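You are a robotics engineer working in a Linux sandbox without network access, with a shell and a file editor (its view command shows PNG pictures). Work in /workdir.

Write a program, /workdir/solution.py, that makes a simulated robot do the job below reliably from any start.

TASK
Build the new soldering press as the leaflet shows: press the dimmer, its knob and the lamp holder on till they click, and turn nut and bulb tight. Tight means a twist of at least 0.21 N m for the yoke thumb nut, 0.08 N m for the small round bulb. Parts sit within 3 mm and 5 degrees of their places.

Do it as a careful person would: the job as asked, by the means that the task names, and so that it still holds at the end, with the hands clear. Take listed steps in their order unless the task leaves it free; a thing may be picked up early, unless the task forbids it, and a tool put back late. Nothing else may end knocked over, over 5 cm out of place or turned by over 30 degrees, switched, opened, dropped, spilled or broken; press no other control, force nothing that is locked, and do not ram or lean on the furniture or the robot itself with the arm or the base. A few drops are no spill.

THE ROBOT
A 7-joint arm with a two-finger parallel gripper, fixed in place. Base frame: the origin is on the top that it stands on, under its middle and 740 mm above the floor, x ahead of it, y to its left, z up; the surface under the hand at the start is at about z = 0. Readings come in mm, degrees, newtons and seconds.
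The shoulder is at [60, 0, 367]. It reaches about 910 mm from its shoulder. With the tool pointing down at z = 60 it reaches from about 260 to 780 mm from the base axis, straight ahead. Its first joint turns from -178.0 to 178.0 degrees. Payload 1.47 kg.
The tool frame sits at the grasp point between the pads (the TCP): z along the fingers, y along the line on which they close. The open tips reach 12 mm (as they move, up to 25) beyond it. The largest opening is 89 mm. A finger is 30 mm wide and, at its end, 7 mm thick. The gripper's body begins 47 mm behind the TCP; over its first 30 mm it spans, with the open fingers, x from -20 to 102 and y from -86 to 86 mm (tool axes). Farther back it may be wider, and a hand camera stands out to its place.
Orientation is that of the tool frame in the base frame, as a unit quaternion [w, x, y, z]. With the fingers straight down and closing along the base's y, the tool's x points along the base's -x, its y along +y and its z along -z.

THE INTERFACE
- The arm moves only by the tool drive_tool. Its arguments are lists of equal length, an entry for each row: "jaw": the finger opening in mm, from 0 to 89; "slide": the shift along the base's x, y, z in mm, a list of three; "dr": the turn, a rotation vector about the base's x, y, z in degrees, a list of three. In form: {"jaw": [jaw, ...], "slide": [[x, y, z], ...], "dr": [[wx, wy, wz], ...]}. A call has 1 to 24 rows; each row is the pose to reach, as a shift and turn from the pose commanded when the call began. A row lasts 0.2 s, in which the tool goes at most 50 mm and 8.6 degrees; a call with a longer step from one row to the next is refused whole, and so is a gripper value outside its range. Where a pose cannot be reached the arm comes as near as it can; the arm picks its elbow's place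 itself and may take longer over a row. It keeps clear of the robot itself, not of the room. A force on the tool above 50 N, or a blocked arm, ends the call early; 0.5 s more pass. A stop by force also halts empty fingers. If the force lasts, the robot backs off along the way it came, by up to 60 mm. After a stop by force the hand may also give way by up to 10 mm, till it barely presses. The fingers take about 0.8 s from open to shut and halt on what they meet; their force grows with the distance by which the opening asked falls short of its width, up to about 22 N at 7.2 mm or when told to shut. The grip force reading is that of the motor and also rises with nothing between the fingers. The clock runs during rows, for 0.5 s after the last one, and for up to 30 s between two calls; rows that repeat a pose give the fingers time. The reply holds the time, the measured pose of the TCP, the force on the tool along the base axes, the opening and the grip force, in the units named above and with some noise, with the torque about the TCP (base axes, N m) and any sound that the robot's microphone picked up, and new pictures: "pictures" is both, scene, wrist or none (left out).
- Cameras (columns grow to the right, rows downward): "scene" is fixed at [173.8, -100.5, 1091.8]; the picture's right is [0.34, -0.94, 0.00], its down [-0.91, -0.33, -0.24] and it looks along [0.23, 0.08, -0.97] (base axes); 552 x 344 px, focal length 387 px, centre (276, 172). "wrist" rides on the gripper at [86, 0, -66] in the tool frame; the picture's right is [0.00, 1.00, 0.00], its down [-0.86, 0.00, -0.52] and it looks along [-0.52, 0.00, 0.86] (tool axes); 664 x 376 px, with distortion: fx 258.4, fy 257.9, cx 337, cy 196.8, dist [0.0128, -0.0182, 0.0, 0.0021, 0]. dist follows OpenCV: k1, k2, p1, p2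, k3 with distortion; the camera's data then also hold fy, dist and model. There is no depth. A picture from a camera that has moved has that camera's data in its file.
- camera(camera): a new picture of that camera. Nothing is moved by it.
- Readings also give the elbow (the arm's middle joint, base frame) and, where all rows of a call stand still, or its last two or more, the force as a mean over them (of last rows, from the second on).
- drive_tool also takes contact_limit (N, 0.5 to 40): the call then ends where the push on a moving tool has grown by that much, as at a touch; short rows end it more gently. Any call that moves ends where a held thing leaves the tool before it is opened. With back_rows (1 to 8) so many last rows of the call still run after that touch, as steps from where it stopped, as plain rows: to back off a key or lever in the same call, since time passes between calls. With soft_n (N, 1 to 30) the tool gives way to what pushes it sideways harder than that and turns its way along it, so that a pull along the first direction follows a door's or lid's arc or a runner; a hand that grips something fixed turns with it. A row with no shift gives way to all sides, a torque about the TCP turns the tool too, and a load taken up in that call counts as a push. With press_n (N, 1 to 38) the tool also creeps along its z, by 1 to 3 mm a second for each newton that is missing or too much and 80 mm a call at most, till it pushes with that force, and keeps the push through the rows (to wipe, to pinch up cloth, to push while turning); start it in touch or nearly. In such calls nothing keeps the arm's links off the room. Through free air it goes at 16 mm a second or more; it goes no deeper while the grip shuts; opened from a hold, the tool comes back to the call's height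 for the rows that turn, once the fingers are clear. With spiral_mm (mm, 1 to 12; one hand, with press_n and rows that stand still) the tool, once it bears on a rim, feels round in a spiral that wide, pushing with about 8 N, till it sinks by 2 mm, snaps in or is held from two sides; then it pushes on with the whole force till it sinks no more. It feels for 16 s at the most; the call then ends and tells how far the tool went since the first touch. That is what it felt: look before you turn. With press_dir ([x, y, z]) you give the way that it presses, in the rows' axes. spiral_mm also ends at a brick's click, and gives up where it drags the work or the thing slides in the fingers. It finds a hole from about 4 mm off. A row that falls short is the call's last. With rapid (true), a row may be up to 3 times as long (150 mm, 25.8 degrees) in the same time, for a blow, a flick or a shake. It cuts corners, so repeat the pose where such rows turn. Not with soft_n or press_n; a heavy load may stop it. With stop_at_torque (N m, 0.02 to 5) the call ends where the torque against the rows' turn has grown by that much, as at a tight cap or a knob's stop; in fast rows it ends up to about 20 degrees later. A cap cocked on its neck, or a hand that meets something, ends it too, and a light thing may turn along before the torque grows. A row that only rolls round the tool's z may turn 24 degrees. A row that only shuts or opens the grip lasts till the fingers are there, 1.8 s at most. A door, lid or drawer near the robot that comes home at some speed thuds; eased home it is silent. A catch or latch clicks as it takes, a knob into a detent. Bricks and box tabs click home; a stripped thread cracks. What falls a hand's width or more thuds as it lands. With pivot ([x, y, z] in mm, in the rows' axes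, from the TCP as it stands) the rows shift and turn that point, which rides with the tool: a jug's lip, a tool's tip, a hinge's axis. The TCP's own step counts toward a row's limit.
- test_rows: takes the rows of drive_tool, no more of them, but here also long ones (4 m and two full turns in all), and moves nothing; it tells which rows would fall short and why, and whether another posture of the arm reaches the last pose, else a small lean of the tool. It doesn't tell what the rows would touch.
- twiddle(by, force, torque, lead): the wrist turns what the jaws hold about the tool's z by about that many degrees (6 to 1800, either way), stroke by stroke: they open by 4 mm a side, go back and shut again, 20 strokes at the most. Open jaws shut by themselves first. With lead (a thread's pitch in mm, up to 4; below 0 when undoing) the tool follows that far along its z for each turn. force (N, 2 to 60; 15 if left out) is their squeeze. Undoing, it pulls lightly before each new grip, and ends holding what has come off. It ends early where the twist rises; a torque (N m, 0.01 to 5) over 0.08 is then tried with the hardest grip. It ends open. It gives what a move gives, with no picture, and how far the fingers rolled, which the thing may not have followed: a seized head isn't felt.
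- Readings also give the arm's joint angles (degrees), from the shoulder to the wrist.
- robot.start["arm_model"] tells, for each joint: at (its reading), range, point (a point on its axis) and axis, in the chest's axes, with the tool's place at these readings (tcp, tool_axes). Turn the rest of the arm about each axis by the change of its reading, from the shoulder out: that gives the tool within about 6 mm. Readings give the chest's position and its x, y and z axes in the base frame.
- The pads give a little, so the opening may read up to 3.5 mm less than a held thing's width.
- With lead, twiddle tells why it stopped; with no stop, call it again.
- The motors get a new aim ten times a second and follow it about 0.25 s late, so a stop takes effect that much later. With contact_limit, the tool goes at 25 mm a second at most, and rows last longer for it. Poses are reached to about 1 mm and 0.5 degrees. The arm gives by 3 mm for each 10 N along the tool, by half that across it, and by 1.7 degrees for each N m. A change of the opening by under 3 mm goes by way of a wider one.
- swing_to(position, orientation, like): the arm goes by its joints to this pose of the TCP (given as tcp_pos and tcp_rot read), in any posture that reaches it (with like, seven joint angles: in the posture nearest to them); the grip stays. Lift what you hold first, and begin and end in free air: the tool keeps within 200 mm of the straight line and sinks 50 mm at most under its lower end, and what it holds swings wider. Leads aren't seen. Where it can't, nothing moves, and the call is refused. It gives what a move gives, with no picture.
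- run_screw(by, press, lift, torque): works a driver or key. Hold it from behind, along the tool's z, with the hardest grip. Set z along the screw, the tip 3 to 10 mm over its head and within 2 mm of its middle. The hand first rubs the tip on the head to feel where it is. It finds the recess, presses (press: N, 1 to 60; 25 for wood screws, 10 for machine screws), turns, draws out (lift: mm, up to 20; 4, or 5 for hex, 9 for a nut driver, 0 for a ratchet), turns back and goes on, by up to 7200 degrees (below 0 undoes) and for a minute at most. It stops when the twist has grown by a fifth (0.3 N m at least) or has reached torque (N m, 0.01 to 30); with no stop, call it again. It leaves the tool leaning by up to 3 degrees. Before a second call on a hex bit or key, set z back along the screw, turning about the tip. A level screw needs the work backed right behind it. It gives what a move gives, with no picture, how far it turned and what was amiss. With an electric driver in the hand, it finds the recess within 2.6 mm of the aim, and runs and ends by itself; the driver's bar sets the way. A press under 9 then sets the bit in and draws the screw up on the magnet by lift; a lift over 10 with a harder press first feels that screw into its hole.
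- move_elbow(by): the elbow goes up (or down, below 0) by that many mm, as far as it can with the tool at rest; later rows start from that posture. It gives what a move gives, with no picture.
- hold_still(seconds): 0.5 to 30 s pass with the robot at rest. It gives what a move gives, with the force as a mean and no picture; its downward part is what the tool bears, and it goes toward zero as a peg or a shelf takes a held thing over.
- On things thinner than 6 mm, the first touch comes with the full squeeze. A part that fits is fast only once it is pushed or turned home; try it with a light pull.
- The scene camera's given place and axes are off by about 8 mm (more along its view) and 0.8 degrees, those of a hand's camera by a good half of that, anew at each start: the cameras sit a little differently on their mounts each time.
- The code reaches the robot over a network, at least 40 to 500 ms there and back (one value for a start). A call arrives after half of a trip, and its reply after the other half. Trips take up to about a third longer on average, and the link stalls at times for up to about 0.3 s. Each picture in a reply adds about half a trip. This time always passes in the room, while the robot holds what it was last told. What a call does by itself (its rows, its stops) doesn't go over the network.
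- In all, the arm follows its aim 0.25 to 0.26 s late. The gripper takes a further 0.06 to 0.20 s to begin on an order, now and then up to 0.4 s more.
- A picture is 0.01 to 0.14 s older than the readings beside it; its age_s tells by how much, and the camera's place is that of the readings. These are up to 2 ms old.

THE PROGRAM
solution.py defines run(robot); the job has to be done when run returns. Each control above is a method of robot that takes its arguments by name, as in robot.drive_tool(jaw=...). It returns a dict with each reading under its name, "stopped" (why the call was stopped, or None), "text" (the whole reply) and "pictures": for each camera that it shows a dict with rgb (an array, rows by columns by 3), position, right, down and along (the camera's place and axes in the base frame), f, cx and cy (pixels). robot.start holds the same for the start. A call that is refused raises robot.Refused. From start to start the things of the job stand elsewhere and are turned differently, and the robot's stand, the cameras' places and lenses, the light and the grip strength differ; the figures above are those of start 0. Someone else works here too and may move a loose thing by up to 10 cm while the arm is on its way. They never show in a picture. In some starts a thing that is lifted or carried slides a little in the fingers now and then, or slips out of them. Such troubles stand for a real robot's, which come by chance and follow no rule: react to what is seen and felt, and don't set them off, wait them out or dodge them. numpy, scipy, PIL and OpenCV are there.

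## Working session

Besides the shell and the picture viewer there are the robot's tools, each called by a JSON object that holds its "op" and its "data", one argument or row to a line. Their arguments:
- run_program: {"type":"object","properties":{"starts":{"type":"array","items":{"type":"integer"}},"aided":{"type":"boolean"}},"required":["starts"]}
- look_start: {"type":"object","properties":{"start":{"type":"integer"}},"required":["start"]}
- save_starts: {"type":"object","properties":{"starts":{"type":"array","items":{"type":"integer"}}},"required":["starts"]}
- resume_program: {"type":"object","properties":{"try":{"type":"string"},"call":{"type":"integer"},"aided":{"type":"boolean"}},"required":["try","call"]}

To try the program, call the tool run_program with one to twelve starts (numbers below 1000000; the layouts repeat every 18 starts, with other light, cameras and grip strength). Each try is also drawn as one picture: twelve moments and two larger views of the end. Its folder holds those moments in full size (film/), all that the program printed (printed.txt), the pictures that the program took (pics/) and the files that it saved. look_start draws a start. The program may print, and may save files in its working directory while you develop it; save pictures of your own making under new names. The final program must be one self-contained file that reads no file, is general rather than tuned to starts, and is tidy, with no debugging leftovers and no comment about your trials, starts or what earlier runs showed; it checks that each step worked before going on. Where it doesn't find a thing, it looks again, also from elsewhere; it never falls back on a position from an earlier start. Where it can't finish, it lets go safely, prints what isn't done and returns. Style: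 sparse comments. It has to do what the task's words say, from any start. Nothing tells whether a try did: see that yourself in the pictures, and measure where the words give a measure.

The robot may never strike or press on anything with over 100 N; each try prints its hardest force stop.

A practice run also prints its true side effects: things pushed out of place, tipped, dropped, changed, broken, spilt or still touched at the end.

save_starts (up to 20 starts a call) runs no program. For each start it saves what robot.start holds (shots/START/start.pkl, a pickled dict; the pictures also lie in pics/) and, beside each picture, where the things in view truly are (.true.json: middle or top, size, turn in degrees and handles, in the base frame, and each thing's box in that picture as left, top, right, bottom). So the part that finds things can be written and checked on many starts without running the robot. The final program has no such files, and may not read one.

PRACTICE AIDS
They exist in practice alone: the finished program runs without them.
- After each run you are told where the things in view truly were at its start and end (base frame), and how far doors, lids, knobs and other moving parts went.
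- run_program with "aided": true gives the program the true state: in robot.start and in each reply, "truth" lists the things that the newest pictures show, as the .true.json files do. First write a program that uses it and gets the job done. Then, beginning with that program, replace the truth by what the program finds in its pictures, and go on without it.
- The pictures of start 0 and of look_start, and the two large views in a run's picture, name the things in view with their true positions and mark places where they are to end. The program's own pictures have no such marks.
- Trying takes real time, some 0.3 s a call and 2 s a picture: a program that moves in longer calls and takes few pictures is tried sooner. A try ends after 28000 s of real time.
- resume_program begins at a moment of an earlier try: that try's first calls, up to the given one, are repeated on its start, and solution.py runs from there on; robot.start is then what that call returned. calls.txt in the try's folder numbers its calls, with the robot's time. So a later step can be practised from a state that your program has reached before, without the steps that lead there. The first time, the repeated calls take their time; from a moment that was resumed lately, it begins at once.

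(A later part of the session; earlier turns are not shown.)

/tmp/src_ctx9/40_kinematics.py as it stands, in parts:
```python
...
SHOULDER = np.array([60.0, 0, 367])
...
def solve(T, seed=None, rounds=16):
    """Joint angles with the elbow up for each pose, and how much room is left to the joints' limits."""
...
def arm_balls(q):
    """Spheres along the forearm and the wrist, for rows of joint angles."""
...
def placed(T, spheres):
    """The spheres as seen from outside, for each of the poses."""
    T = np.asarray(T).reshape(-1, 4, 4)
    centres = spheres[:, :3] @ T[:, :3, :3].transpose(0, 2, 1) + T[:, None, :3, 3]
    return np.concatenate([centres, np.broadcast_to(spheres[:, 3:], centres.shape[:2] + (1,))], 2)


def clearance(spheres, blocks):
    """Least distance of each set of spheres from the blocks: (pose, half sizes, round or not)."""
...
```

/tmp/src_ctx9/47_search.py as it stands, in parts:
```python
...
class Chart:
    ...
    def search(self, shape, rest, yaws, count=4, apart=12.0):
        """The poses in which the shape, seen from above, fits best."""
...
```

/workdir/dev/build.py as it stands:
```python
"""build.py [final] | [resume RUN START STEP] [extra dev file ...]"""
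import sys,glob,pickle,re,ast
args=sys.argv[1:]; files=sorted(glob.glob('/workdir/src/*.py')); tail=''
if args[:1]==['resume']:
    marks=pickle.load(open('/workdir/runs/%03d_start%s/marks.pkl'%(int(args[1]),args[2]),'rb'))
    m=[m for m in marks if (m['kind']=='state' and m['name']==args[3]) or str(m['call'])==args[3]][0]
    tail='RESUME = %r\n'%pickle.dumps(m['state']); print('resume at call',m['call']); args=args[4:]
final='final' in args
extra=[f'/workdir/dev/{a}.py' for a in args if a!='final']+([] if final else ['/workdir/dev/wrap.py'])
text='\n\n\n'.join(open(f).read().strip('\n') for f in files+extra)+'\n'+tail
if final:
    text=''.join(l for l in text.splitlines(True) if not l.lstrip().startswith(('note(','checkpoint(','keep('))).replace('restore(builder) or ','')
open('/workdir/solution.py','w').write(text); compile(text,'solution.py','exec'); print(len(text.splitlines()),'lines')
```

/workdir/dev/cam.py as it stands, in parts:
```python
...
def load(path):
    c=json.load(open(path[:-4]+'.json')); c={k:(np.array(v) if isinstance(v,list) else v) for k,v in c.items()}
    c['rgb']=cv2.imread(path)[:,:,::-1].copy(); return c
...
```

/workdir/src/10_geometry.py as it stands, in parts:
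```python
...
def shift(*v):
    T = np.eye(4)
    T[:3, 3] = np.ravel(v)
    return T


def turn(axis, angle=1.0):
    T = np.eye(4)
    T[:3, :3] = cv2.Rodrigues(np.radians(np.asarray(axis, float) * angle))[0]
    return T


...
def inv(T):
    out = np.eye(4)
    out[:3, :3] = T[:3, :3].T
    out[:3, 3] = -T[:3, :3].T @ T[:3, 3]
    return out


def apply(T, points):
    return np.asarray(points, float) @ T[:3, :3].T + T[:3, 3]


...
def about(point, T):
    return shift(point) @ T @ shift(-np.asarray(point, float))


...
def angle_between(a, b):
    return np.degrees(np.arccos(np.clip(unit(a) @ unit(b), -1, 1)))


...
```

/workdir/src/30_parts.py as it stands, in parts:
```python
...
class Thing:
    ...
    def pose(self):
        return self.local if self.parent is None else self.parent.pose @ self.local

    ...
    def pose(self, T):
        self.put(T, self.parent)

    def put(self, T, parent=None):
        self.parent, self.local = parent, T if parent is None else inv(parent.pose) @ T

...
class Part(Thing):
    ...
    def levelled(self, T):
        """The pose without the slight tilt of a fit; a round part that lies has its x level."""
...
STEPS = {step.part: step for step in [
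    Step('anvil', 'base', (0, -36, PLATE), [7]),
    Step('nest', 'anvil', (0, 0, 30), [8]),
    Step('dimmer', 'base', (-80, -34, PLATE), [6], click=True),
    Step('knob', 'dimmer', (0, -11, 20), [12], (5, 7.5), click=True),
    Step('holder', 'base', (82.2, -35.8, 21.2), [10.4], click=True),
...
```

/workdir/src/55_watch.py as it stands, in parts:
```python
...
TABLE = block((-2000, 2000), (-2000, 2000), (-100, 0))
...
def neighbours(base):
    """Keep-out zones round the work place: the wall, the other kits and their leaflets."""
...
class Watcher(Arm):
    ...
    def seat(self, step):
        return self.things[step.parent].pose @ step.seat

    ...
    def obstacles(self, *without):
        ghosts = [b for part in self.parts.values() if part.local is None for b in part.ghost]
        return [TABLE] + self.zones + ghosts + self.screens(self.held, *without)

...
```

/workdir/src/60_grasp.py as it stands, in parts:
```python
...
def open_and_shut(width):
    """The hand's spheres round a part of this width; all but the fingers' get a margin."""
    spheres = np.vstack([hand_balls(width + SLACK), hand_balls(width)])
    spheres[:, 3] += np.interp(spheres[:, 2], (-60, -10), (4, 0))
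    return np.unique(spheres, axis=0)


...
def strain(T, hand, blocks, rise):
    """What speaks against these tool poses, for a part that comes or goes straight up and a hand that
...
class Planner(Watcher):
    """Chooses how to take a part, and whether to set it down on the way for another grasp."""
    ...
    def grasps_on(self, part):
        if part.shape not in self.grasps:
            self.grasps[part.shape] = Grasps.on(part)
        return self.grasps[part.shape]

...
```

View /workdir/runs/029_start5/pics/000_scene.png

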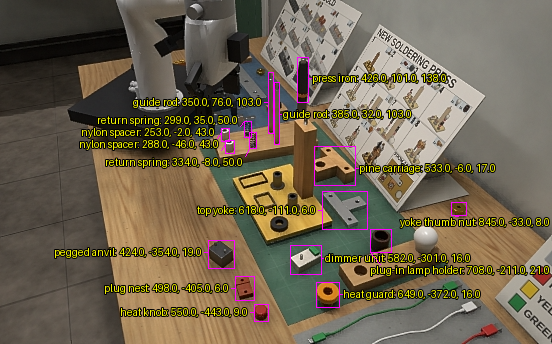

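```bash
cd /workdir && python - <<'E'
import json
for t in json.load(open('shots/5/pics/000_scene.true.json'))['things'] if isinstance(json.load(open('shots/5/pics/000_scene.true.json')),dict) else json.load(open('shots/5/pics/000_scene.true.json')):
    print({k:v for k,v in t.items() if k not in('box','handles')})
E
cat dev/t16.py | head -40; grep -l "no grasp" dev/*.py
```

```text
{'name': 'pegged anvil', 'centre': [424.0, -354.0, 19.0], 'size': [40.0, 30.0, 38.0], 'yaw': -21.0, 'tilt': 0, 'foot_top_z': [0.0, 38.0]}
{'name': 'plug nest', 'centre': [498.0, -405.0, 6.0], 'size': [40.0, 26.0, 12.0], 'yaw': -51.0, 'tilt': 0, 'foot_top_z': [0.0, 12.0]}
{'name': 'guide rod', 'centre': [350.0, 76.0, 103.0], 'size': [12.0, 12.0, 197.0], 'yaw': -51.0, 'tilt': 0, 'foot_top_z': [4.0, 201.0]}
{'name': 'nylon spacer', 'centre': [253.0, -2.0, 43.0], 'size': [21.0, 21.0, 26.0], 'yaw': -51.0, 'tilt': 0, 'foot_top_z': [30.0, 56.0]}
{'name': 'return spring', 'centre': [299.0, 35.0, 50.0], 'size': [19.0, 19.0, 40.0], 'yaw': -51.0, 'tilt': 0, 'foot_top_z': [30.0, 70.0]}
{'name': 'guide rod', 'centre': [385.0, 32.0, 103.0], 'size': [12.0, 12.0, 197.0], 'yaw': -51.0, 'tilt': 0, 'foot_top_z': [4.0, 201.0]}
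{'name': 'nylon spacer', 'centre': [288.0, -46.0, 43.0], 'size': [21.0, 21.0, 26.0], 'yaw': -51.0, 'tilt': 0, 'foot_top_z': [30.0, 56.0]}
{'name': 'return spring', 'centre': [334.0, -8.0, 50.0], 'size': [19.0, 19.0, 40.0], 'yaw': -51.0, 'tilt': 0, 'foot_top_z': [30.0, 70.0]}
{'name': 'pine carriage', 'centre': [533.0, -6.0, 17.0], 'size': [116.0, 84.0, 34.0], 'yaw': -41.0, 'tilt': 0, 'foot_top_z': [0.0, 34.0]}
{'name': 'top yoke', 'centre': [618.0, -111.0, 6.0], 'size': [112.0, 73.0, 12.0], 'yaw': -43.0, 'tilt': 0, 'foot_top_z': [0.0, 12.0]}
{'name': 'heat guard', 'centre': [649.0, -372.0, 16.0], 'size': [40.0, 40.0, 32.0], 'yaw': -114.0, 'tilt': 0, 'foot_top_z': [0.0, 32.0]}
{'name': 'press iron', 'centre': [426.0, 101.0, 138.0], 'size': [27.0, 27.0, 204.0], 'yaw': -51.0, 'tilt': 0, 'foot_top_z': [36.0, 240.0]}
{'name': 'yoke thumb nut', 'centre': [845.0, -33.0, 8.0], 'size': [30.0, 30.0, 16.0], 'yaw': 114.0, 'tilt': 0, 'foot_top_z': [0.0, 16.0]}
{'name': 'dimmer unit', 'centre': [582.0, -301.0, 16.0], 'size': [30.0, 54.0, 32.0], 'yaw': -34.0, 'tilt': 0, 'foot_top_z': [0.0, 32.0]}
{'name': 'heat knob', 'centre': [550.0, -443.0, 9.0], 'size': [22.0, 22.0, 18.0], 'yaw': -76.0, 'tilt': 0, 'foot_top_z': [0.0, 18.0]}
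{'name': 'plug-in lamp holder', 'centre': [708.0, -211.0, 21.0], 'size': [36.0, 36.0, 42.0], 'yaw': 35.0, 'tilt': 0, 'foot_top_z': [0.0, 42.0]}
exec(open('dev/lib.py').read())
k,name=5,'nut'
w=Planner(FakeRobot); m,g,P=pickle.load(open('v/world%s.pkl'%k,'rb'))
for n,t in w.things.items():
    if P[n] is not None: t.put(t.levelled(P[n]) if n in w.parts else P[n])
for st in list(STEPS.values())[:14]: w.parts[st.part].put(w.seat(st),w.things[st.parent])
w.zones=neighbours(w.base.pose); p=w.parts[name]; p.pose=shift(0,0,.7)@p.pose
G=w.grasps_on(p); poses=ways_round(p,p.pose); wd=G.widths[0]
for aside in (10,-10,18,-18,24,-24):
    T=(poses[:,None]@G.poses@shift(aside*Y)).reshape(-1,4,4)
    T=T[(T[:,2,2]<.05)]
    room=solve(T,rounds=40)[1]; T=T[room>-5]; room=room[room>-5]
    groups={'table':[TABLE],'zones':w.zones,**{n:t.blocks for n,t in w.things.items() if t is not p}}
    C={n:np.min([clearance(placed(T@shift(-b*Z),open_and_shut(wd,aside)),bl) for b in (0,15,45)],0) for n,bl in groups.items()}
    least=np.min(list(C.values()),0); print(aside)
    for i in np.argsort(-least)[:3]: print('  slant %.0f room %.0f'%(angle_between(T[i,:3,2],-Z),room[i]),solve(T[i],rounds=12)[1],solve(T[i],rounds=40)[0].round(),{n:round(float(c[i]),1) for n,c in C.items() if c[i]<10},clearance(arm_balls(solve(T[i],rounds=40)[0]),w.obstacles(p)))
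```

```bash
cd /workdir && cat > dev/t22.py <<'E'
exec(open('dev/lib.py').read())
k,name=5,'nut'
w=Planner(FakeRobot); m,g,P=pickle.load(open('v/world%s.pkl'%k,'rb'))
for n,t in w.things.items():
    if P[n] is not None: t.put(t.levelled(P[n]) if n in w.parts else P[n])
for st in list(STEPS.values())[:14]: w.parts[st.part].put(w.seat(st),w.things[st.parent])
w.zones=neighbours(w.base.pose); p=w.parts[name]; p.pose=shift(0,0,.7)@p.pose
print('nut',p.pose[:3,3],'in leaflet',apply(inv(w.leaflet.pose),p.pose[:3,3]),'in base',apply(inv(w.base.pose),p.pose[:3,3]),'robot in leaflet',apply(inv(w.leaflet.pose),SHOULDER))
G=w.grasps_on(p); poses=p.pose@np.array([turn(Z,a) for a in range(0,360,5)]); wd=G.widths[0]
T=(poses[:,None]@G.poses).reshape(-1,4,4)
T=T[(T[:,2,2]<.05)]
room=solve(T,rounds=40)[1]; T=T[room>-5]; room=room[room>-5]
groups={'table':[TABLE],'zones':w.zones,**{n:t.blocks for n,t in w.things.items() if t is not p and t is not w.leaflet},**{'leaf%d'%i:[b] for i,b in enumerate(w.leaflet.blocks)}}
C={n:np.min([clearance(placed(T@shift(-b*Z),open_and_shut(wd)),bl) for b in (0,15,45)],0) for n,bl in groups.items()}
least=np.min(list(C.values()),0)
L=inv(w.leaflet.pose)
for i in np.argsort(-least)[:12]: print('  slant %.0f room %.0f'%(angle_between(T[i,:3,2],-Z),room[i]),(L@T[i])[:3,2],(L@T[i])[:3,0],solve(T[i],rounds=40)[0].round(),{n:round(float(c[i]),1) for n,c in C.items() if c[i]<10},clearance(arm_balls(solve(T[i],rounds=40)[0]),w.obstacles(p)))
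E
python dev/t22.py
```

```text
nut [845.52 -33.42  -0.03] in leaflet [249.47 129.86   0.37] in base [175.48 354.55  -0.03] robot in leaflet [-291.33 -440.86  367.37]
  slant 40 room 9 [-0.05  0.64 -0.77] [ 0.06 -0.76 -0.64] [[-14.  85.  14.  41.  35.  38.  94.]] {'table': -9.3, 'leaf0': -11.3, 'leaf2': 9.4} [16.76]
  slant 40 room 9 [-0.05  0.64 -0.77] [-0.06  0.76  0.64] [[-14.  85.  14.  41.  35.  38. -86.]] {'table': -9.3, 'leaf0': -11.3, 'leaf2': 9.4} [16.76]
  slant 30 room 0 [-0.04  0.5  -0.87] [ 0.06 -0.86 -0.5 ] [[-11.  87.   8.  32.  23.  46. 109.]] {'table': -0.6, 'leaf0': -12.1} [34.78]
  slant 30 room 0 [-0.04  0.5  -0.87] [-0.06  0.86  0.5 ] [[-11.  87.   8.  32.  23.  46. -71.]] {'table': -0.6, 'leaf0': -12.1} [34.78]
  slant 60 room 10 [-0.06  0.86 -0.5 ] [-0.04  0.5   0.87] [[ -20.   89.   21.   42.   60.   40. -115.]] {'table': -12.3, 'leaf0': -9.9, 'leaf2': 6.3} [-20.87]
  slant 40 room 12 [-0.05  0.64 -0.77] [-0.06  0.76  0.64] [[-15.  83.  14.  44.  35.  37. -86.]] {'table': -5.4, 'leaf0': -13.4} [19.66]
  slant 40 room 12 [-0.05  0.64 -0.77] [ 0.06 -0.76 -0.64] [[-15.  83.  14.  44.  35.  37.  94.]] {'table': -5.4, 'leaf0': -13.4} [19.66]
  slant 50 room 10 [-0.06  0.76 -0.64] [-0.05  0.64  0.77] [[ -17.   87.   18.   42.   48.   37. -101.]] {'table': -13.4, 'leaf0': -10.7, 'leaf2': 6.6} [-2.57]
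  slant 50 room 13 [-0.06  0.76 -0.64] [-0.05  0.64  0.77] [[ -18.   85.   18.   45.   48.   36. -102.]] {'table': -9.6, 'leaf0': -13.4, 'leaf2': 8.2} [0.03]
  slant 70 room 8 [-0.07  0.94 -0.34] [-0.02  0.34  0.94] [[ -23.   93.   23.   40.   70.   46. -125.]] {'table': -13.3, 'rack': 6.9, 'leaf0': -14.3, 'leaf2': 4.5} [-33.47]
  slant 30 room -5 [-0.04  0.5  -0.87] [ 0.06 -0.86 -0.5 ] [[-10.  90.   8.  27.  23.  48. 110.]] {'table': -4.0, 'leaf0': -14.9} [29.47]
  slant 30 room -5 [-0.04  0.5  -0.87] [-0.06  0.86  0.5 ] [[-10.  90.   8.  27.  23.  48. -70.]] {'table': -4.0, 'leaf0': -14.9} [29.47]
```

```bash
cd /workdir && cat > dev/t22.py <<'E'
exec(open('dev/lib.py').read())
k,name=5,'nut'
w=Planner(FakeRobot); m,g,P=pickle.load(open('v/world%s.pkl'%k,'rb'))
for n,t in w.things.items():
    if P[n] is not None: t.put(t.levelled(P[n]) if n in w.parts else P[n])
for st in list(STEPS.values())[:14]: w.parts[st.part].put(w.seat(st),w.things[st.parent])
w.zones=neighbours(w.base.pose); p=w.parts[name]; p.pose=shift(0,0,.0)@p.pose
G=w.grasps_on(p); wd=G.widths[0]; print(len(G.poses))
for a in (8,-8,15,-15,22,-22,30,-30):
  for step in (15,5):
    poses=p.pose@np.array([turn(Z,a) for a in range(0,360,step)])
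    T=(poses[:,None]@G.poses@about(20*Z,turn(X,a))).reshape(-1,4,4); gi=np.tile(np.arange(len(G.poses)),len(poses))
    ok=(T[:,2,2]<.05); T=T[ok]; gi=gi[ok]
    room=solve(T,rounds=16)[1]; ok=room>-5; T=T[ok]; room=room[ok]; gi=gi[ok]
    groups={'table':[TABLE],'zones':w.zones,**{n:t.blocks for n,t in w.things.items() if t is not p and t is not w.leaflet},**{'leaf%d'%i:[b] for i,b in enumerate(w.leaflet.blocks)}}
    C={n:np.min([clearance(placed(T@shift(-b*Z),open_and_shut(wd)),bl) for b in (0,15,45)],0) for n,bl in groups.items()}
    least=np.min(list(C.values()),0); st=strain(T,open_and_shut(wd),w.obstacles(p),20)
    L=inv(w.leaflet.pose); print(a,step,'feasible',np.isfinite(st).sum(),st.min())
    for i in np.argsort(-least)[:2]: print('  slant %.0f room %.0f cost %.1f'%(angle_between(T[i,:3,2],-Z),room[i],G.costs[gi[i]]),(L@T[i])[:3,2],(L@T[i])[:3,1],solve(T[i],rounds=40)[0].round(),{n:round(float(c[i]),1) for n,c in C.items() if c[i]<10},clearance(arm_balls(solve(T[i],rounds=40)[0]),w.obstacles(p)))
E
python dev/t22.py
```

```text
144
8 15 feasible 0 inf
  slant 31 room 2 cost 1.5 [-0.03  0.51 -0.86] [-0.96 -0.26 -0.12] [[-11.  87.   9.  34.  24.  44.  95.]] {'table': -7.2, 'leaf0': -13.5, 'leaf1': 5.5} [31.99]
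  slant 41 room 16 cost 1.7 [-0.02  0.65 -0.76] [ 0.99 -0.1  -0.11] [[-15.  82.  15.  48.  37.  33. -77.]] {'table': -8.3, 'leaf0': -13.9} [19.99]
8 5 feasible 0 inf
  slant 41 room 8 cost 1.7 [-0.07  0.65 -0.76] [ 0.99 -0.01 -0.11] [[-15.  86.  13.  39.  36.  41. -79.]] {'table': -8.3, 'leaf0': -11.9} [15.17]
  slant 41 room 4 cost 1.5 [-0.07  0.65 -0.76] [ 0.99 -0.01 -0.11] [[-14.  88.  13.  35.  35.  42. -77.]] {'table': -12.1, 'leaf0': -11.0} [11.04]
-8 15 feasible 0 inf
  slant 31 room 2 cost 1.5 [-0.03  0.51 -0.86] [0.96 0.26 0.12] [[-11.  87.   9.  34.  24.  44. -85.]] {'table': -7.2, 'leaf0': -13.5, 'leaf1': -10.6} [31.99]
  slant 41 room 16 cost 1.7 [-0.02  0.65 -0.76] [-0.99  0.1   0.11] [[-15.  82.  15.  48.  37.  33. 103.]] {'table': -8.3, 'leaf0': -13.9, 'leaf2': 9.4} [19.99]
-8 5 feasible 0 inf
  slant 41 room 8 cost 1.7 [-0.07  0.65 -0.76] [-0.99  0.01  0.11] [[-15.  86.  13.  39.  36.  41. 101.]] {'table': -8.3, 'leaf0': -11.9} [15.17]
  slant 41 room 4 cost 1.5 [-0.07  0.65 -0.76] [-0.99  0.01  0.11] [[-14.  88.  13.  35.  35.  42. 103.]] {'table': -12.1, 'leaf0': -11.0} [11.04]
15 15 feasible 0 inf
  slant 52 room 2 cost 1.5 [-0.11  0.78 -0.62] [ 0.99  0.01 -0.17] [[-17.  91.  16.  34.  47.  45. -89.]] {'table': -14.0, 'leaf0': -14.7} [-10.19]
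  slant 61 room 1 cost 1.5 [-0.1   0.87 -0.48] [ 0.99  0.04 -0.13] [[ -19.   95.   20.   32.   58.   45. -103.]] {'table': -15.9, 'leaf0': -10.7, 'leaf2': 9.3} [-32.48]
15 5 feasible 0 inf
  slant 42 room 8 cost 1.7 [-0.08  0.67 -0.74] [ 0.97 -0.1  -0.2 ] [[-15.  86.  14.  40.  38.  41. -73.]] {'table': -10.6, 'leaf0': -10.8} [12.03]
  slant 42 room 17 cost 1.7 [-0.02  0.67 -0.74] [ 0.96 -0.19 -0.2 ] [[-16.  82.  16.  48.  39.  33. -72.]] {'table': -10.6, 'leaf0': -12.4} [16.85]
-15 15 feasible 0 inf
  slant 61 room 20 cost 1.5 [-0.03  0.88 -0.48] [0.99 0.1  0.13] [[ -22.   86.   23.   49.   65.   36. -128.]] {'table': -12.9, 'leaf0': -15.7, 'leaf1': 6.2, 'leaf2': 4.1} [-17.82]
  slant 71 room 13 cost 1.5 [-0.05  0.94 -0.33] [0.99 0.09 0.09] [[ -23.   92.   24.   43.   72.   45. -133.]] {'table': -16.1, 'rack': 9.7, 'leaf0': -14.4, 'leaf1': 8.8, 'leaf2': 0.0} [-33.72]
-15 5 feasible 0 inf
  slant 42 room 8 cost 1.7 [-0.08  0.67 -0.74] [-0.97  0.1   0.2 ] [[-15.  86.  14.  40.  38.  41. 107.]] {'table': -10.6, 'leaf0': -10.8, 'leaf2': 8.8} [12.03]
  slant 42 room 17 cost 1.7 [-0.02  0.67 -0.74] [-0.96  0.19  0.2 ] [[-16.  82.  16.  48.  39.  33. 108.]] {'table': -10.6, 'leaf0': -12.4, 'leaf2': 0.1} [16.85]
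22 15 feasible 0 inf
  slant 45 room 10 cost 1.7 [-0.08  0.7  -0.71] [ 0.94 -0.19 -0.29] [[-16.  85.  15.  42.  41.  39. -70.]] {'table': -12.8, 'leaf0': -10.5, 'leaf2': 9.8} [8.45]
  slant 45 room 13 cost 2.8 [-0.08  0.7  -0.71] [ 0.94 -0.19 -0.29] [[-17.  84.  16.  45.  41.  39. -71.]] {'table': -9.7, 'leaf0': -14.0, 'leaf2': 9.2} [11.7]
22 5 feasible 0 inf
  slant 29 room -3 cost 3.9 [-0.04  0.49 -0.87] [-0.65 -0.68 -0.35] [[-10.  89.   8.  29.  22.  48.  64.]] {'table': -4.5, 'leaf0': -12.3, 'leaf1': 1.7} [34.48]
  slant 45 room 19 cost 1.7 [-0.02  0.7  -0.71] [ 0.92 -0.27 -0.29] [[-17.  82.  17.  50.  42.  32. -70.]] {'table': -12.8, 'leaf0': -11.7, 'leaf2': 9.8} [12.73]
-22 15 feasible 0 inf
  slant 45 room 10 cost 1.7 [-0.08  0.7  -0.71] [-0.94  0.19  0.29] [[-16.  85.  15.  42.  41.  39. 110.]] {'table': -12.8, 'leaf0': -10.5, 'leaf2': -1.7} [8.45]
  slant 45 room 13 cost 2.8 [-0.08  0.7  -0.71] [-0.94  0.19  0.29] [[-17.  84.  16.  45.  41.  39. 109.]] {'table': -9.7, 'leaf0': -14.0, 'leaf2': 0.4} [11.7]
-22 5 feasible 0 inf
  slant 45 room 10 cost 1.7 [-0.08  0.7  -0.71] [-0.94  0.19  0.29] [[-16.  85.  15.  42.  41.  39. 110.]] {'table': -12.8, 'leaf0': -10.5, 'leaf2': -1.7} [8.45]
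  slant 45 room 13 cost 2.8 [-0.08  0.7  -0.71] [-0.94  0.19  0.29] [[-17.  84.  16.  45.  41.  39. 109.]] {'table': -9.7, 'leaf0': -14.0, 'leaf2': 0.4} [11.7]
30 15 feasible 0 inf
  slant 36 room 13 cost 3.9 [-0.04  0.58 -0.81] [ 0.63 -0.62 -0.47] [[-13.  82.  12.  45.  30.  38. -26.]] {'table': -7.4, 'leaf0': -11.0, 'leaf1': -9.3} [32.04]
  slant 41 room 7 cost 2.6 [-0.09  0.65 -0.75] [ 0.82 -0.38 -0.43] [[-15.  86.  13.  39.  36.  43. -49.]] {'table': -11.5, 'leaf0': -8.0} [14.8]
30 5 feasible 0 inf
  slant 36 room 2 cost 3.9 [-0.09  0.57 -0.81] [ 0.68 -0.56 -0.47] [[-13.  87.  11.  34.  29.  46. -28.]] {'table': -7.4, 'leaf0': -7.0, 'leaf1': -6.1} [25.05]
  slant 36 room -2 cost 2.7 [-0.09  0.57 -0.81] [ 0.68 -0.56 -0.47] [[-13.  89.  10.  30.  29.  48. -27.]] {'table': -10.3, 'leaf0': -6.2, 'leaf1': -5.6} [20.71]
-30 15 feasible 0 inf
  slant 41 room 7 cost 2.6 [-0.09  0.65 -0.75] [-0.82  0.38  0.43] [[-15.  86.  13.  39.  36.  43. 131.]] {'table': -11.5, 'leaf0': -13.4, 'leaf2': 9.5} [14.8]
  slant 41 room 3 cost 1.5 [-0.09  0.65 -0.75] [-0.82  0.38  0.43] [[-15.  88.  13.  35.  36.  44. 132.]] {'table': -15.0, 'leaf0': -16.4, 'leaf2': 6.0} [10.26]
-30 5 feasible 0 inf
  slant 41 room 7 cost 2.6 [-0.09  0.65 -0.75] [-0.82  0.38  0.43] [[-15.  86.  13.  39.  36.  43. 131.]] {'table': -11.5, 'leaf0': -13.4, 'leaf2': 9.5} [14.8]
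  slant 36 room 2 cost 3.9 [-0.09  0.57 -0.81] [-0.68  0.56  0.47] [[-13.  87.  11.  34.  29.  46. 152.]] {'table': -7.4, 'leaf0': -13.6, 'leaf1': -6.1} [25.05]
```

```bash
cd /workdir && python dev/build.py
```

```text
2209 lines
```

{"op": "run_program", "data": {
  "starts": [18,20,21,25,28,31]
}}

```text
start 18: the program ran to its end; ended at 1799 s after 1014 calls; force stops 0; side effects: none; picture: runs/030_start18/film.png
truly, at the start (base frame, mm): pegged anvil middle [452.0, -175.0, 19.0], turned -51.0 degrees; plug nest middle [540.0, -206.0, 6.0], turned 63.0 degrees; guide rod middle [284.0, 242.0, 103.0], turned -47.0 degrees; nylon spacer middle [193.0, 156.0, 43.0], turned -47.0 degrees; return spring middle [237.0, 197.0, 50.0], turned -47.0 degrees; guide rod middle [322.0, 201.0, 103.0], turned -47.0 degrees; nylon spacer middle [231.0, 115.0, 43.0], turned -47.0 degrees; return spring middle [275.0, 156.0, 50.0], turned -47.0 degrees; pine carriage middle [487.0, 119.0, 17.0], turned -34.0 degrees; top yoke middle [598.0, 5.0, 6.0], turned -6.0 degrees; heat guard middle [530.0, -129.0, 16.0], turned -160.0 degrees; press iron middle [357.0, 273.0, 138.0], turned -47.0 degrees; yoke thumb nut middle [341.0, -141.0, 8.0], turned -97.0 degrees; dimmer unit middle [441.0, -282.0, 16.0], turned 96.0 degrees; heat knob middle [396.0, 178.0, 9.0], turned -141.0 degrees; plug-in lamp holder middle [535.0, -265.0, 21.0], turned -106.0 degrees
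truly, at the end (base frame, mm): pegged anvil middle [374.0, -43.0, 39.0], turned -44.0 degrees; plug nest middle [374.0, -43.0, 56.0], turned 136.0 degrees; guide rod middle [379.0, 21.0, 119.0], turned 15.0 degrees; nylon spacer middle [378.0, 21.0, 69.0], turned 0.0 degrees; return spring middle [378.0, 21.0, 102.0], turned -13.0 degrees; guide rod middle [437.0, -39.0, 119.0], turned -57.0 degrees; nylon spacer middle [438.0, -39.0, 69.0], turned -90.0 degrees; return spring middle [438.0, -39.0, 102.0], turned -133.0 degrees; pine carriage middle [388.0, -28.0, 138.0], turned -46.0 degrees; top yoke middle [424.0, 8.0, 206.0], turned -48.0 degrees; heat guard middle [373.0, -43.0, 151.0], turned 142.0 degrees; press iron middle [373.0, -44.0, 175.0], turned -121.0 degrees; yoke thumb nut middle [440.0, 23.0, 220.0], turned 92.0 degrees; dimmer unit middle [319.0, 15.0, 36.0], turned -45.0 degrees; heat knob middle [311.0, 7.0, 49.0], turned 41.0 degrees; plug-in lamp holder middle [432.0, -101.0, 43.0], turned 120.0 degrees
wall 1503 cpu 197 calls 1015

1011/1796s seated? nest score 0.69 support 0.54 n 294 [-0.5 -0.1 1.0] tilt 1.0
The press is built.

start 20: the program ran to its end; ended at 1285 s after 753 calls; force stops 0; side effects: none; picture: runs/030_start20/film.png
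truly, at the start (base frame, mm): pegged anvil middle [397.0, -322.0, 19.0], turned -158.0 degrees; plug nest middle [612.0, -61.0, 6.0], turned -101.0 degrees; guide rod middle [313.0, 201.0, 103.0], turned -54.0 degrees; nylon spacer middle [211.0, 128.0, 43.0], turned -54.0 degrees; guide rod middle [346.0, 156.0, 103.0], turned -54.0 degrees; nylon spacer middle [244.0, 83.0, 43.0], turned -54.0 degrees; return spring middle [293.0, 118.0, 50.0], turned -54.0 degrees; pine carriage middle [492.0, 127.0, 17.0], turned -154.0 degrees; top yoke middle [276.0, -161.0, 6.0], turned 137.0 degrees; heat guard middle [619.0, -145.0, 16.0], turned 142.0 degrees; press iron middle [390.0, 222.0, 138.0], turned -54.0 degrees; yoke thumb nut middle [613.0, -269.0, 8.0], turned -81.0 degrees; dimmer unit middle [638.0, 22.0, 16.0], turned 120.0 degrees; heat knob middle [827.0, -36.0, 9.0], turned -44.0 degrees; plug-in lamp holder middle [855.0, -90.0, 18.0], turned -153.0 degrees; small round bulb middle [705.0, -39.0, 37.0], turned 25.0 degrees
truly, at the end (base frame, mm): pegged anvil middle [410.0, -79.0, 39.0], turned 135.0 degrees; plug nest middle [410.0, -79.0, 56.0], turned -45.0 degrees; guide rod middle [414.0, -14.0, 119.0], turned -165.0 degrees; nylon spacer middle [414.0, -14.0, 69.0], turned -2.0 degrees; guide rod middle [472.0, -74.0, 119.0], turned -60.0 degrees; nylon spacer middle [473.0, -74.0, 69.0], turned -90.0 degrees; return spring middle [472.0, -74.0, 102.0], turned -75.0 degrees; pine carriage middle [423.0, -64.0, 139.0], turned -46.0 degrees; top yoke middle [460.0, -28.0, 206.0], turned -48.0 degrees; heat guard middle [409.0, -78.0, 151.0], turned 51.0 degrees; press iron middle [409.0, -78.0, 175.0], turned 179.0 degrees; yoke thumb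 nut middle [475.0, -13.0, 220.0], turned 35.0 degrees; dimmer unit middle [354.0, -21.0, 36.0], turned -45.0 degrees; heat knob middle [346.0, -28.0, 49.0], turned 15.0 degrees; plug-in lamp holder middle [468.0, -136.0, 43.0], turned -41.0 degrees; small round bulb middle [468.0, -136.0, 80.0], turned 41.0 degrees
wall 1214 cpu 156 calls 754
7
748/1274s seated? nest score 0.68 support 0.47 n 265 [-0.1 -0.5 0.7] tilt 0.5
The press is built.

start 21: the program ran to its end; ended at 1728 s after 855 calls; force stops 0; side effects: none; picture: runs/030_start21/film.png
truly, at the start (base frame, mm): pegged anvil middle [584.0, -294.0, 19.0], turned -29.0 degrees; plug nest middle [523.0, -407.0, 6.0], turned -47.0 degrees; guide rod middle [351.0, 120.0, 103.0], turned -45.0 degrees; nylon spacer middle [262.0, 32.0, 43.0], turned -45.0 degrees; return spring middle [305.0, 74.0, 50.0], turned -45.0 degrees; guide rod middle [390.0, 81.0, 103.0], turned -45.0 degrees; nylon spacer middle [302.0, -8.0, 43.0], turned -45.0 degrees; return spring middle [344.0, 35.0, 50.0], turned -45.0 degrees; pine carriage middle [545.0, 29.0, 17.0], turned -44.0 degrees; top yoke middle [698.0, -124.0, 6.0], turned -37.0 degrees; heat guard middle [447.0, -244.0, 16.0], turned -179.0 degrees; press iron middle [423.0, 154.0, 138.0], turned -45.0 degrees; yoke thumb nut middle [635.0, -18.0, 8.0], turned -128.0 degrees; dimmer unit middle [631.0, -259.0, 16.0], turned 47.0 degrees; heat knob middle [660.0, -211.0, 9.0], turned -35.0 degrees; plug-in lamp holder middle [552.0, -357.0, 18.0], turned -42.0 degrees
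truly, at the end (base frame, mm): pegged anvil middle [480.0, -149.0, 39.0], turned 135.0 degrees; plug nest middle [479.0, -149.0, 56.0], turned 135.0 degrees; guide rod middle [484.0, -85.0, 119.0], turned 12.0 degrees; nylon spacer middle [484.0, -85.0, 69.0], turned -150.0 degrees; return spring middle [485.0, -85.0, 102.0], turned -134.0 degrees; guide rod middle [543.0, -145.0, 119.0], turned -75.0 degrees; nylon spacer middle [544.0, -145.0, 69.0], turned -75.0 degrees; return spring middle [544.0, -145.0, 102.0], turned -59.0 degrees; pine carriage middle [494.0, -134.0, 138.0], turned -46.0 degrees; top yoke middle [530.0, -98.0, 206.0], turned -48.0 degrees; heat guard middle [479.0, -149.0, 151.0], turned -151.0 degrees; press iron middle [479.0, -149.0, 175.0], turned 14.0 degrees; yoke thumb nut middle [546.0, -83.0, 220.0], turned -179.0 degrees; dimmer unit middle [425.0, -91.0, 36.0], turned -45.0 degrees; heat knob middle [417.0, -99.0, 49.0], turned -43.0 degrees; plug-in lamp holder middle [538.0, -207.0, 43.0], turned -89.0 degrees
wall 1412 cpu 161 calls 856
.2
851/1720s seated? nest score 0.71 support 0.56 n 308 [1.0 -0.4 0.2] tilt 0.6
The press is built.

start 25: the program ran to its end; ended at 1551 s after 974 calls; force stops 0; side effects: none; picture: runs/030_start25/film.png
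truly, at the start (base frame, mm): pegged anvil middle [599.0, 78.0, 19.0], turned 145.0 degrees; plug nest middle [294.0, 167.0, 6.0], turned -110.0 degrees; guide rod middle [713.0, 379.0, 103.0], turned -141.0 degrees; nylon spacer middle [635.0, 477.0, 43.0], turned -141.0 degrees; return spring middle [673.0, 430.0, 50.0], turned -141.0 degrees; guide rod middle [670.0, 344.0, 103.0], turned -141.0 degrees; nylon spacer middle [591.0, 442.0, 43.0], turned -141.0 degrees; return spring middle [629.0, 395.0, 50.0], turned -141.0 degrees; pine carriage middle [666.0, 156.0, 17.0], turned -139.0 degrees; top yoke middle [372.0, 338.0, 6.0], turned 23.0 degrees; heat guard middle [209.0, 188.0, 16.0], turned 102.0 degrees; press iron middle [738.0, 303.0, 138.0], turned -141.0 degrees; yoke thumb nut middle [341.0, 75.0, 8.0], turned -148.0 degrees; dimmer unit middle [453.0, 11.0, 16.0], turned -100.0 degrees; heat knob middle [544.0, -18.0, 9.0], turned -79.0 degrees; plug-in lamp holder middle [526.0, 49.0, 21.0], turned 131.0 degrees
truly, at the end (base frame, mm): pegged anvil middle [488.0, 227.0, 39.0], turned 44.0 degrees; plug nest middle [488.0, 227.0, 56.0], turned -136.0 degrees; guide rod middle [552.0, 223.0, 119.0], turned 138.0 degrees; nylon spacer middle [551.0, 223.0, 69.0], turned 135.0 degrees; return spring middle [551.0, 222.0, 102.0], turned 119.0 degrees; guide rod middle [492.0, 164.0, 119.0], turned 165.0 degrees; nylon spacer middle [491.0, 163.0, 69.0], turned -45.0 degrees; return spring middle [491.0, 163.0, 102.0], turned -105.0 degrees; pine carriage middle [502.0, 214.0, 138.0], turned -136.0 degrees; top yoke middle [539.0, 177.0, 206.0], turned -137.0 degrees; heat guard middle [489.0, 228.0, 151.0], turned 160.0 degrees; press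 iron middle [488.0, 228.0, 175.0], turned -36.0 degrees; yoke thumb nut middle [553.0, 161.0, 220.0], turned -172.0 degrees; dimmer unit middle [545.0, 282.0, 36.0], turned -135.0 degrees; heat knob middle [538.0, 290.0, 49.0], turned -156.0 degrees; plug-in lamp holder middle [429.0, 169.0, 43.0], turned -19.0 degrees
wall 1422 cpu 171 calls 975
.6
970/1546s seated? nest score 0.63 support 0.47 n 319 [0.4 -0.7 1.0] tilt 0.6
The press is built.

start 28: the program ran to its end; ended at 1599 s after 819 calls; force stops 0; side effects: none; picture: runs/030_start28/film.png
truly, at the start (base frame, mm): pegged anvil middle [169.0, -227.0, 19.0], turned 75.0 degrees; plug nest middle [390.0, -131.0, 6.0], turned -87.0 degrees; guide rod middle [742.0, -331.0, 103.0], turned -172.0 degrees; nylon spacer middle [725.0, -207.0, 43.0], turned -172.0 degrees; return spring middle [733.0, -266.0, 50.0], turned -172.0 degrees; guide rod middle [686.0, -338.0, 103.0], turned -172.0 degrees; nylon spacer middle [669.0, -214.0, 43.0], turned -172.0 degrees; return spring middle [677.0, -274.0, 50.0], turned -172.0 degrees; pine carriage middle [549.0, -440.0, 17.0], turned -178.0 degrees; top yoke middle [402.0, -445.0, 6.0], turned 175.0 degrees; heat guard middle [152.0, -271.0, 16.0], turned -123.0 degrees; press iron middle [724.0, -409.0, 138.0], turned -172.0 degrees; yoke thumb nut middle [302.0, -471.0, 8.0], turned -150.0 degrees; dimmer unit middle [267.0, -265.0, 16.0], turned 166.0 degrees; heat knob middle [306.0, -165.0, 9.0], turned 148.0 degrees; plug-in lamp holder middle [370.0, -368.0, 18.0], turned 0.0 degrees
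truly, at the end (base frame, mm): pegged anvil middle [455.0, -234.0, 39.0], turned -180.0 degrees; plug nest middle [455.0, -234.0, 56.0], turned -179.0 degrees; guide rod middle [498.0, -282.0, 119.0], turned 105.0 degrees; nylon spacer middle [497.0, -282.0, 69.0], turned 105.0 degrees; return spring middle [497.0, -282.0, 102.0], turned 120.0 degrees; guide rod middle [414.0, -281.0, 119.0], turned 135.0 degrees; pine carriage middle [456.0, -254.0, 138.0], turned 179.0 degrees; top yoke middle [456.0, -305.0, 206.0], turned 178.0 degrees; heat guard middle [457.0, -233.0, 151.0], turned -91.0 degrees; press iron middle [457.0, -232.0, 175.0], turned 134.0 degrees; yoke thumb nut middle [455.0, -327.0, 220.0], turned 143.0 degrees; dimmer unit middle [535.0, -236.0, 36.0], turned 180.0 degrees; heat knob middle [535.0, -225.0, 49.0], turned 87.0 degrees; plug-in lamp holder middle [373.0, -234.0, 43.0], turned 111.0 degrees; small round bulb middle [373.0, -234.0, 80.0], turned -114.0 degrees; new press base middle [455.0, -270.0, 115.0], turned 180.0 degrees
wall 1406 cpu 180 calls 820
.8
815/1592s seated? nest score 0.77 support 0.57 n 294 [-0.2 0.3 0.8] tilt 0.4
The press is built.

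start 31: the program ran to its end; ended at 1733 s after 880 calls; force stops 0; side effects: none; picture: runs/030_start31/film.png
truly, at the start (base frame, mm): pegged anvil middle [426.0, 257.0, 19.0], turned -158.0 degrees; plug nest middle [442.0, -81.0, 6.0], turned -148.0 degrees; guide rod middle [758.0, 274.0, 103.0], turned -138.0 degrees; nylon spacer middle [674.0, 367.0, 43.0], turned -138.0 degrees; return spring middle [714.0, 322.0, 50.0], turned -138.0 degrees; guide rod middle [717.0, 237.0, 103.0], turned -138.0 degrees; nylon spacer middle [633.0, 329.0, 43.0], turned -138.0 degrees; return spring middle [673.0, 285.0, 50.0], turned -138.0 degrees; pine carriage middle [680.0, 72.0, 17.0], turned -60.0 degrees; top yoke middle [581.0, -76.0, 6.0], turned -123.0 degrees; heat guard middle [256.0, 68.0, 16.0], turned -147.0 degrees; press iron middle [788.0, 200.0, 138.0], turned -138.0 degrees; yoke thumb nut middle [333.0, 130.0, 8.0], turned -44.0 degrees; dimmer unit middle [390.0, -24.0, 16.0], turned 84.0 degrees; heat knob middle [514.0, -156.0, 9.0], turned 27.0 degrees; plug-in lamp holder middle [276.0, -36.0, 21.0], turned -158.0 degrees
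truly, at the end (base frame, mm): pegged anvil middle [487.0, 157.0, 39.0], turned -135.0 degrees; plug nest middle [488.0, 157.0, 56.0], turned 45.0 degrees; guide rod middle [552.0, 152.0, 119.0], turned 150.0 degrees; nylon spacer middle [552.0, 152.0, 69.0], turned -151.0 degrees; return spring middle [551.0, 152.0, 102.0], turned -151.0 degrees; guide rod middle [491.0, 93.0, 119.0], turned 165.0 degrees; nylon spacer middle [492.0, 92.0, 69.0], turned -30.0 degrees; return spring middle [491.0, 93.0, 102.0], turned -75.0 degrees; pine carriage middle [502.0, 143.0, 138.0], turned -136.0 degrees; top yoke middle [538.0, 106.0, 206.0], turned -137.0 degrees; heat guard middle [488.0, 158.0, 151.0], turned -61.0 degrees; press iron middle [488.0, 158.0, 175.0], turned 164.0 degrees; yoke thumb nut middle [553.0, 90.0, 220.0], turned 159.0 degrees; dimmer unit middle [545.0, 211.0, 36.0], turned -135.0 degrees; heat knob middle [538.0, 219.0, 49.0], turned -38.0 degrees; plug-in lamp holder middle [429.0, 98.0, 43.0], turned -120.0 degrees
wall 1427 cpu 166 calls 881
.9
877/1726s seated? nest score 0.63 support 0.44 n 274 [0.1 -0.2 0.1] tilt 0.8
The press is built.
```

```bash
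cd /workdir; cat > dev/sum.sh <<'E'
#!/bin/bash
# sum.sh RUN : troubles, pops, thuds, step times
for d in runs/$(printf %03d $1)_start*; do echo "--- $d"; python3 - $d/notes.txt <<'P'
import sys,re
L=open(sys.argv[1]).read().splitlines(); out=[]; cur=None; pecks=0; t0=0; pops=0; ev=[]
def flush(t):
    if cur: out.append('%s %ds%s%s'%(cur,t-t0,' p%d'%pecks if pecks>4 else '',' POP%d'%pops if pops else ''))
t=0
for l in L:
    m=re.match(r'(\d+)/(\d+)s (.*)',l)
    if not m: ev.append('   [%d] '%t+l[:150]); continue
    t=int(m[2]); s=m[3]
    if s.startswith('====='): flush(t); cur=s[6:]; t0=t; pecks=pops=0
    elif s.startswith('  at'): pecks+=1
    elif s.startswith('HEARD'):
        pops+=s.count('pop')
        if re.search('thud|crack|click',s): ev.append('   '+cur+' '+l[:120])
    elif s.startswith('STOP') and 'twist at' not in s: ev.append('   '+str(cur)+' '+l[:120])
    elif s.startswith(('ends','drag')): ev.append('   '+l[:120])
flush(t); print(', '.join(out)); print('\n'.join(ev))
P
done
E
bash dev/sum.sh 30; grep -h "nip" runs/030_*/notes.txt | cut -c1-150
```

```text
--- runs/030_start18
anvil 56s, nest 66s p5, dimmer 85s p9, knob 89s, holder 68s, bulb 34s, bulb 388s POP4, left rod 54s, right rod 51s, left spacer 74s, right spacer 65s, left spring 63s, right spring 66s, carriage 70s p8, yoke 70s, nut 39s, nut 247s p6, guard 55s, iron 84s
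   [456] bulb: the bulb is no longer there
   [1393] nut: the nut is no longer there
   [1796] The press is built.
--- runs/030_start20
anvil 41s, nest 64s, dimmer 53s, knob 50s, holder 87s, bulb 150s, left rod 50s, right rod 47s, left spacer 52s, right spacer 58s, left spring 57s, right spring 57s, carriage 67s, yoke 47s, nut 223s, guard 41s, iron 62s
   [1274] The press is built.
--- runs/030_start21
anvil 60s, nest 58s, dimmer 90s p6, knob 73s, holder 108s p11, bulb 216s POP1, left rod 84s, right rod 65s, left spacer 84s, right spacer 64s, left spring 74s, right spring 82s, carriage 99s p5, yoke 71s, nut 240s, guard 55s, iron 113s
   [1720] The press is built.
--- runs/030_start25
anvil 67s, nest 44s, dimmer 49s, knob 52s, holder 67s, bulb 31s, bulb 144s, left rod 266s p70, right rod 44s, left spacer 67s, right spacer 74s p5, left spring 56s, right spring 60s p5, carriage 53s, yoke 47s, nut 210s, guard 53s, iron 92s
   [367] bulb: the bulb is no longer there
   bulb 318/480s STOP stopped in row 3: the held thing left the tool; the commanded pose is now the measured one
   [1546] The press is built.
--- runs/030_start28
anvil 72s p7, nest 57s, dimmer 88s, knob 60s, holder 119s, bulb 181s, left rod 52s, right rod 50s, left spacer 64s, right spacer 68s, left spring 66s, right spring 59s, carriage 59s, yoke 48s, nut 245s, guard 119s, iron 103s
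   [1592] The press is built.
--- runs/030_start31
anvil 129s p16, nest 56s, dimmer 90s p7, knob 69s, holder 55s, bulb 246s POP1, left rod 74s, right rod 68s, left spacer 91s p8, right spacer 84s, left spring 104s p9, right spring 65s, carriage 82s, yoke 55s, nut 230s, guard 50s, iron 91s
   bulb 322/578s STOP stopped in row 3: the held thing left the tool; the commanded pose is now the measured one
   [1726] The press is built.
440/743s nip [-0.1]
500/826s nip [-0.1 -0.4 0.1 -0.1 0.1 0.3 0.4 0.1 0.0 0.3 0.1 -0.1 -0.1 0.1 0.2 0.1 0.3 0.4 0.2 0.3 0.0 0.2 0.2 -0.1 0.1 0.3 0.5 0.1 -0.2]
517/850s nip [0.1 0.5 -0.2 0.2 0.0 0.5 0.0 0.4 0.6 0.6 0.9 1.6 1.4 1.8]
340/505s nip [-0.1 0.1 -0.2 -0.3 0.0 0.1 0.4 0.3 0.4 0.0 -0.3 0.0 0.4 0.3 0.3 0.9 1.2 0.5 1.2 1.2 0.9 1.1 0.9 1.5 1.0 1.6 1.5 1.2]
380/679s nip [-0.2 0.2 0.2 -0.2 0.1 -0.1 0.0 0.1 0.1 -0.1 0.0 0.2 0.2 0.5 -0.1 -0.2 0.2 0.2 0.2 0.4 0.5 1.3 1.5 2.2]
346/516s nip [0.2 0.4 0.0 0.2 0.0 0.2 0.3 0.1 0.2 0.2 0.4 -0.2 0.1 0.5 0.7 1.2 1.3 2.6]
364/638s nip [0.1 0.0 0.3 0.2 0.4 -0.1 -0.1 0.3 -0.2 -0.1 0.1 0.2 0.3 -0.2 0.4 0.5 0.9 2.1 2.0]
371/650s nip [1.8 2.1 2.3]
351/640s nip [0.0 -0.1 0.0 0.0]
397/722s nip [0.6 0.0 0.4 0.1 -0.1 0.4 -0.2 0.1 0.0 -0.1 0.0 0.5 1.1 1.2 1.5]
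```

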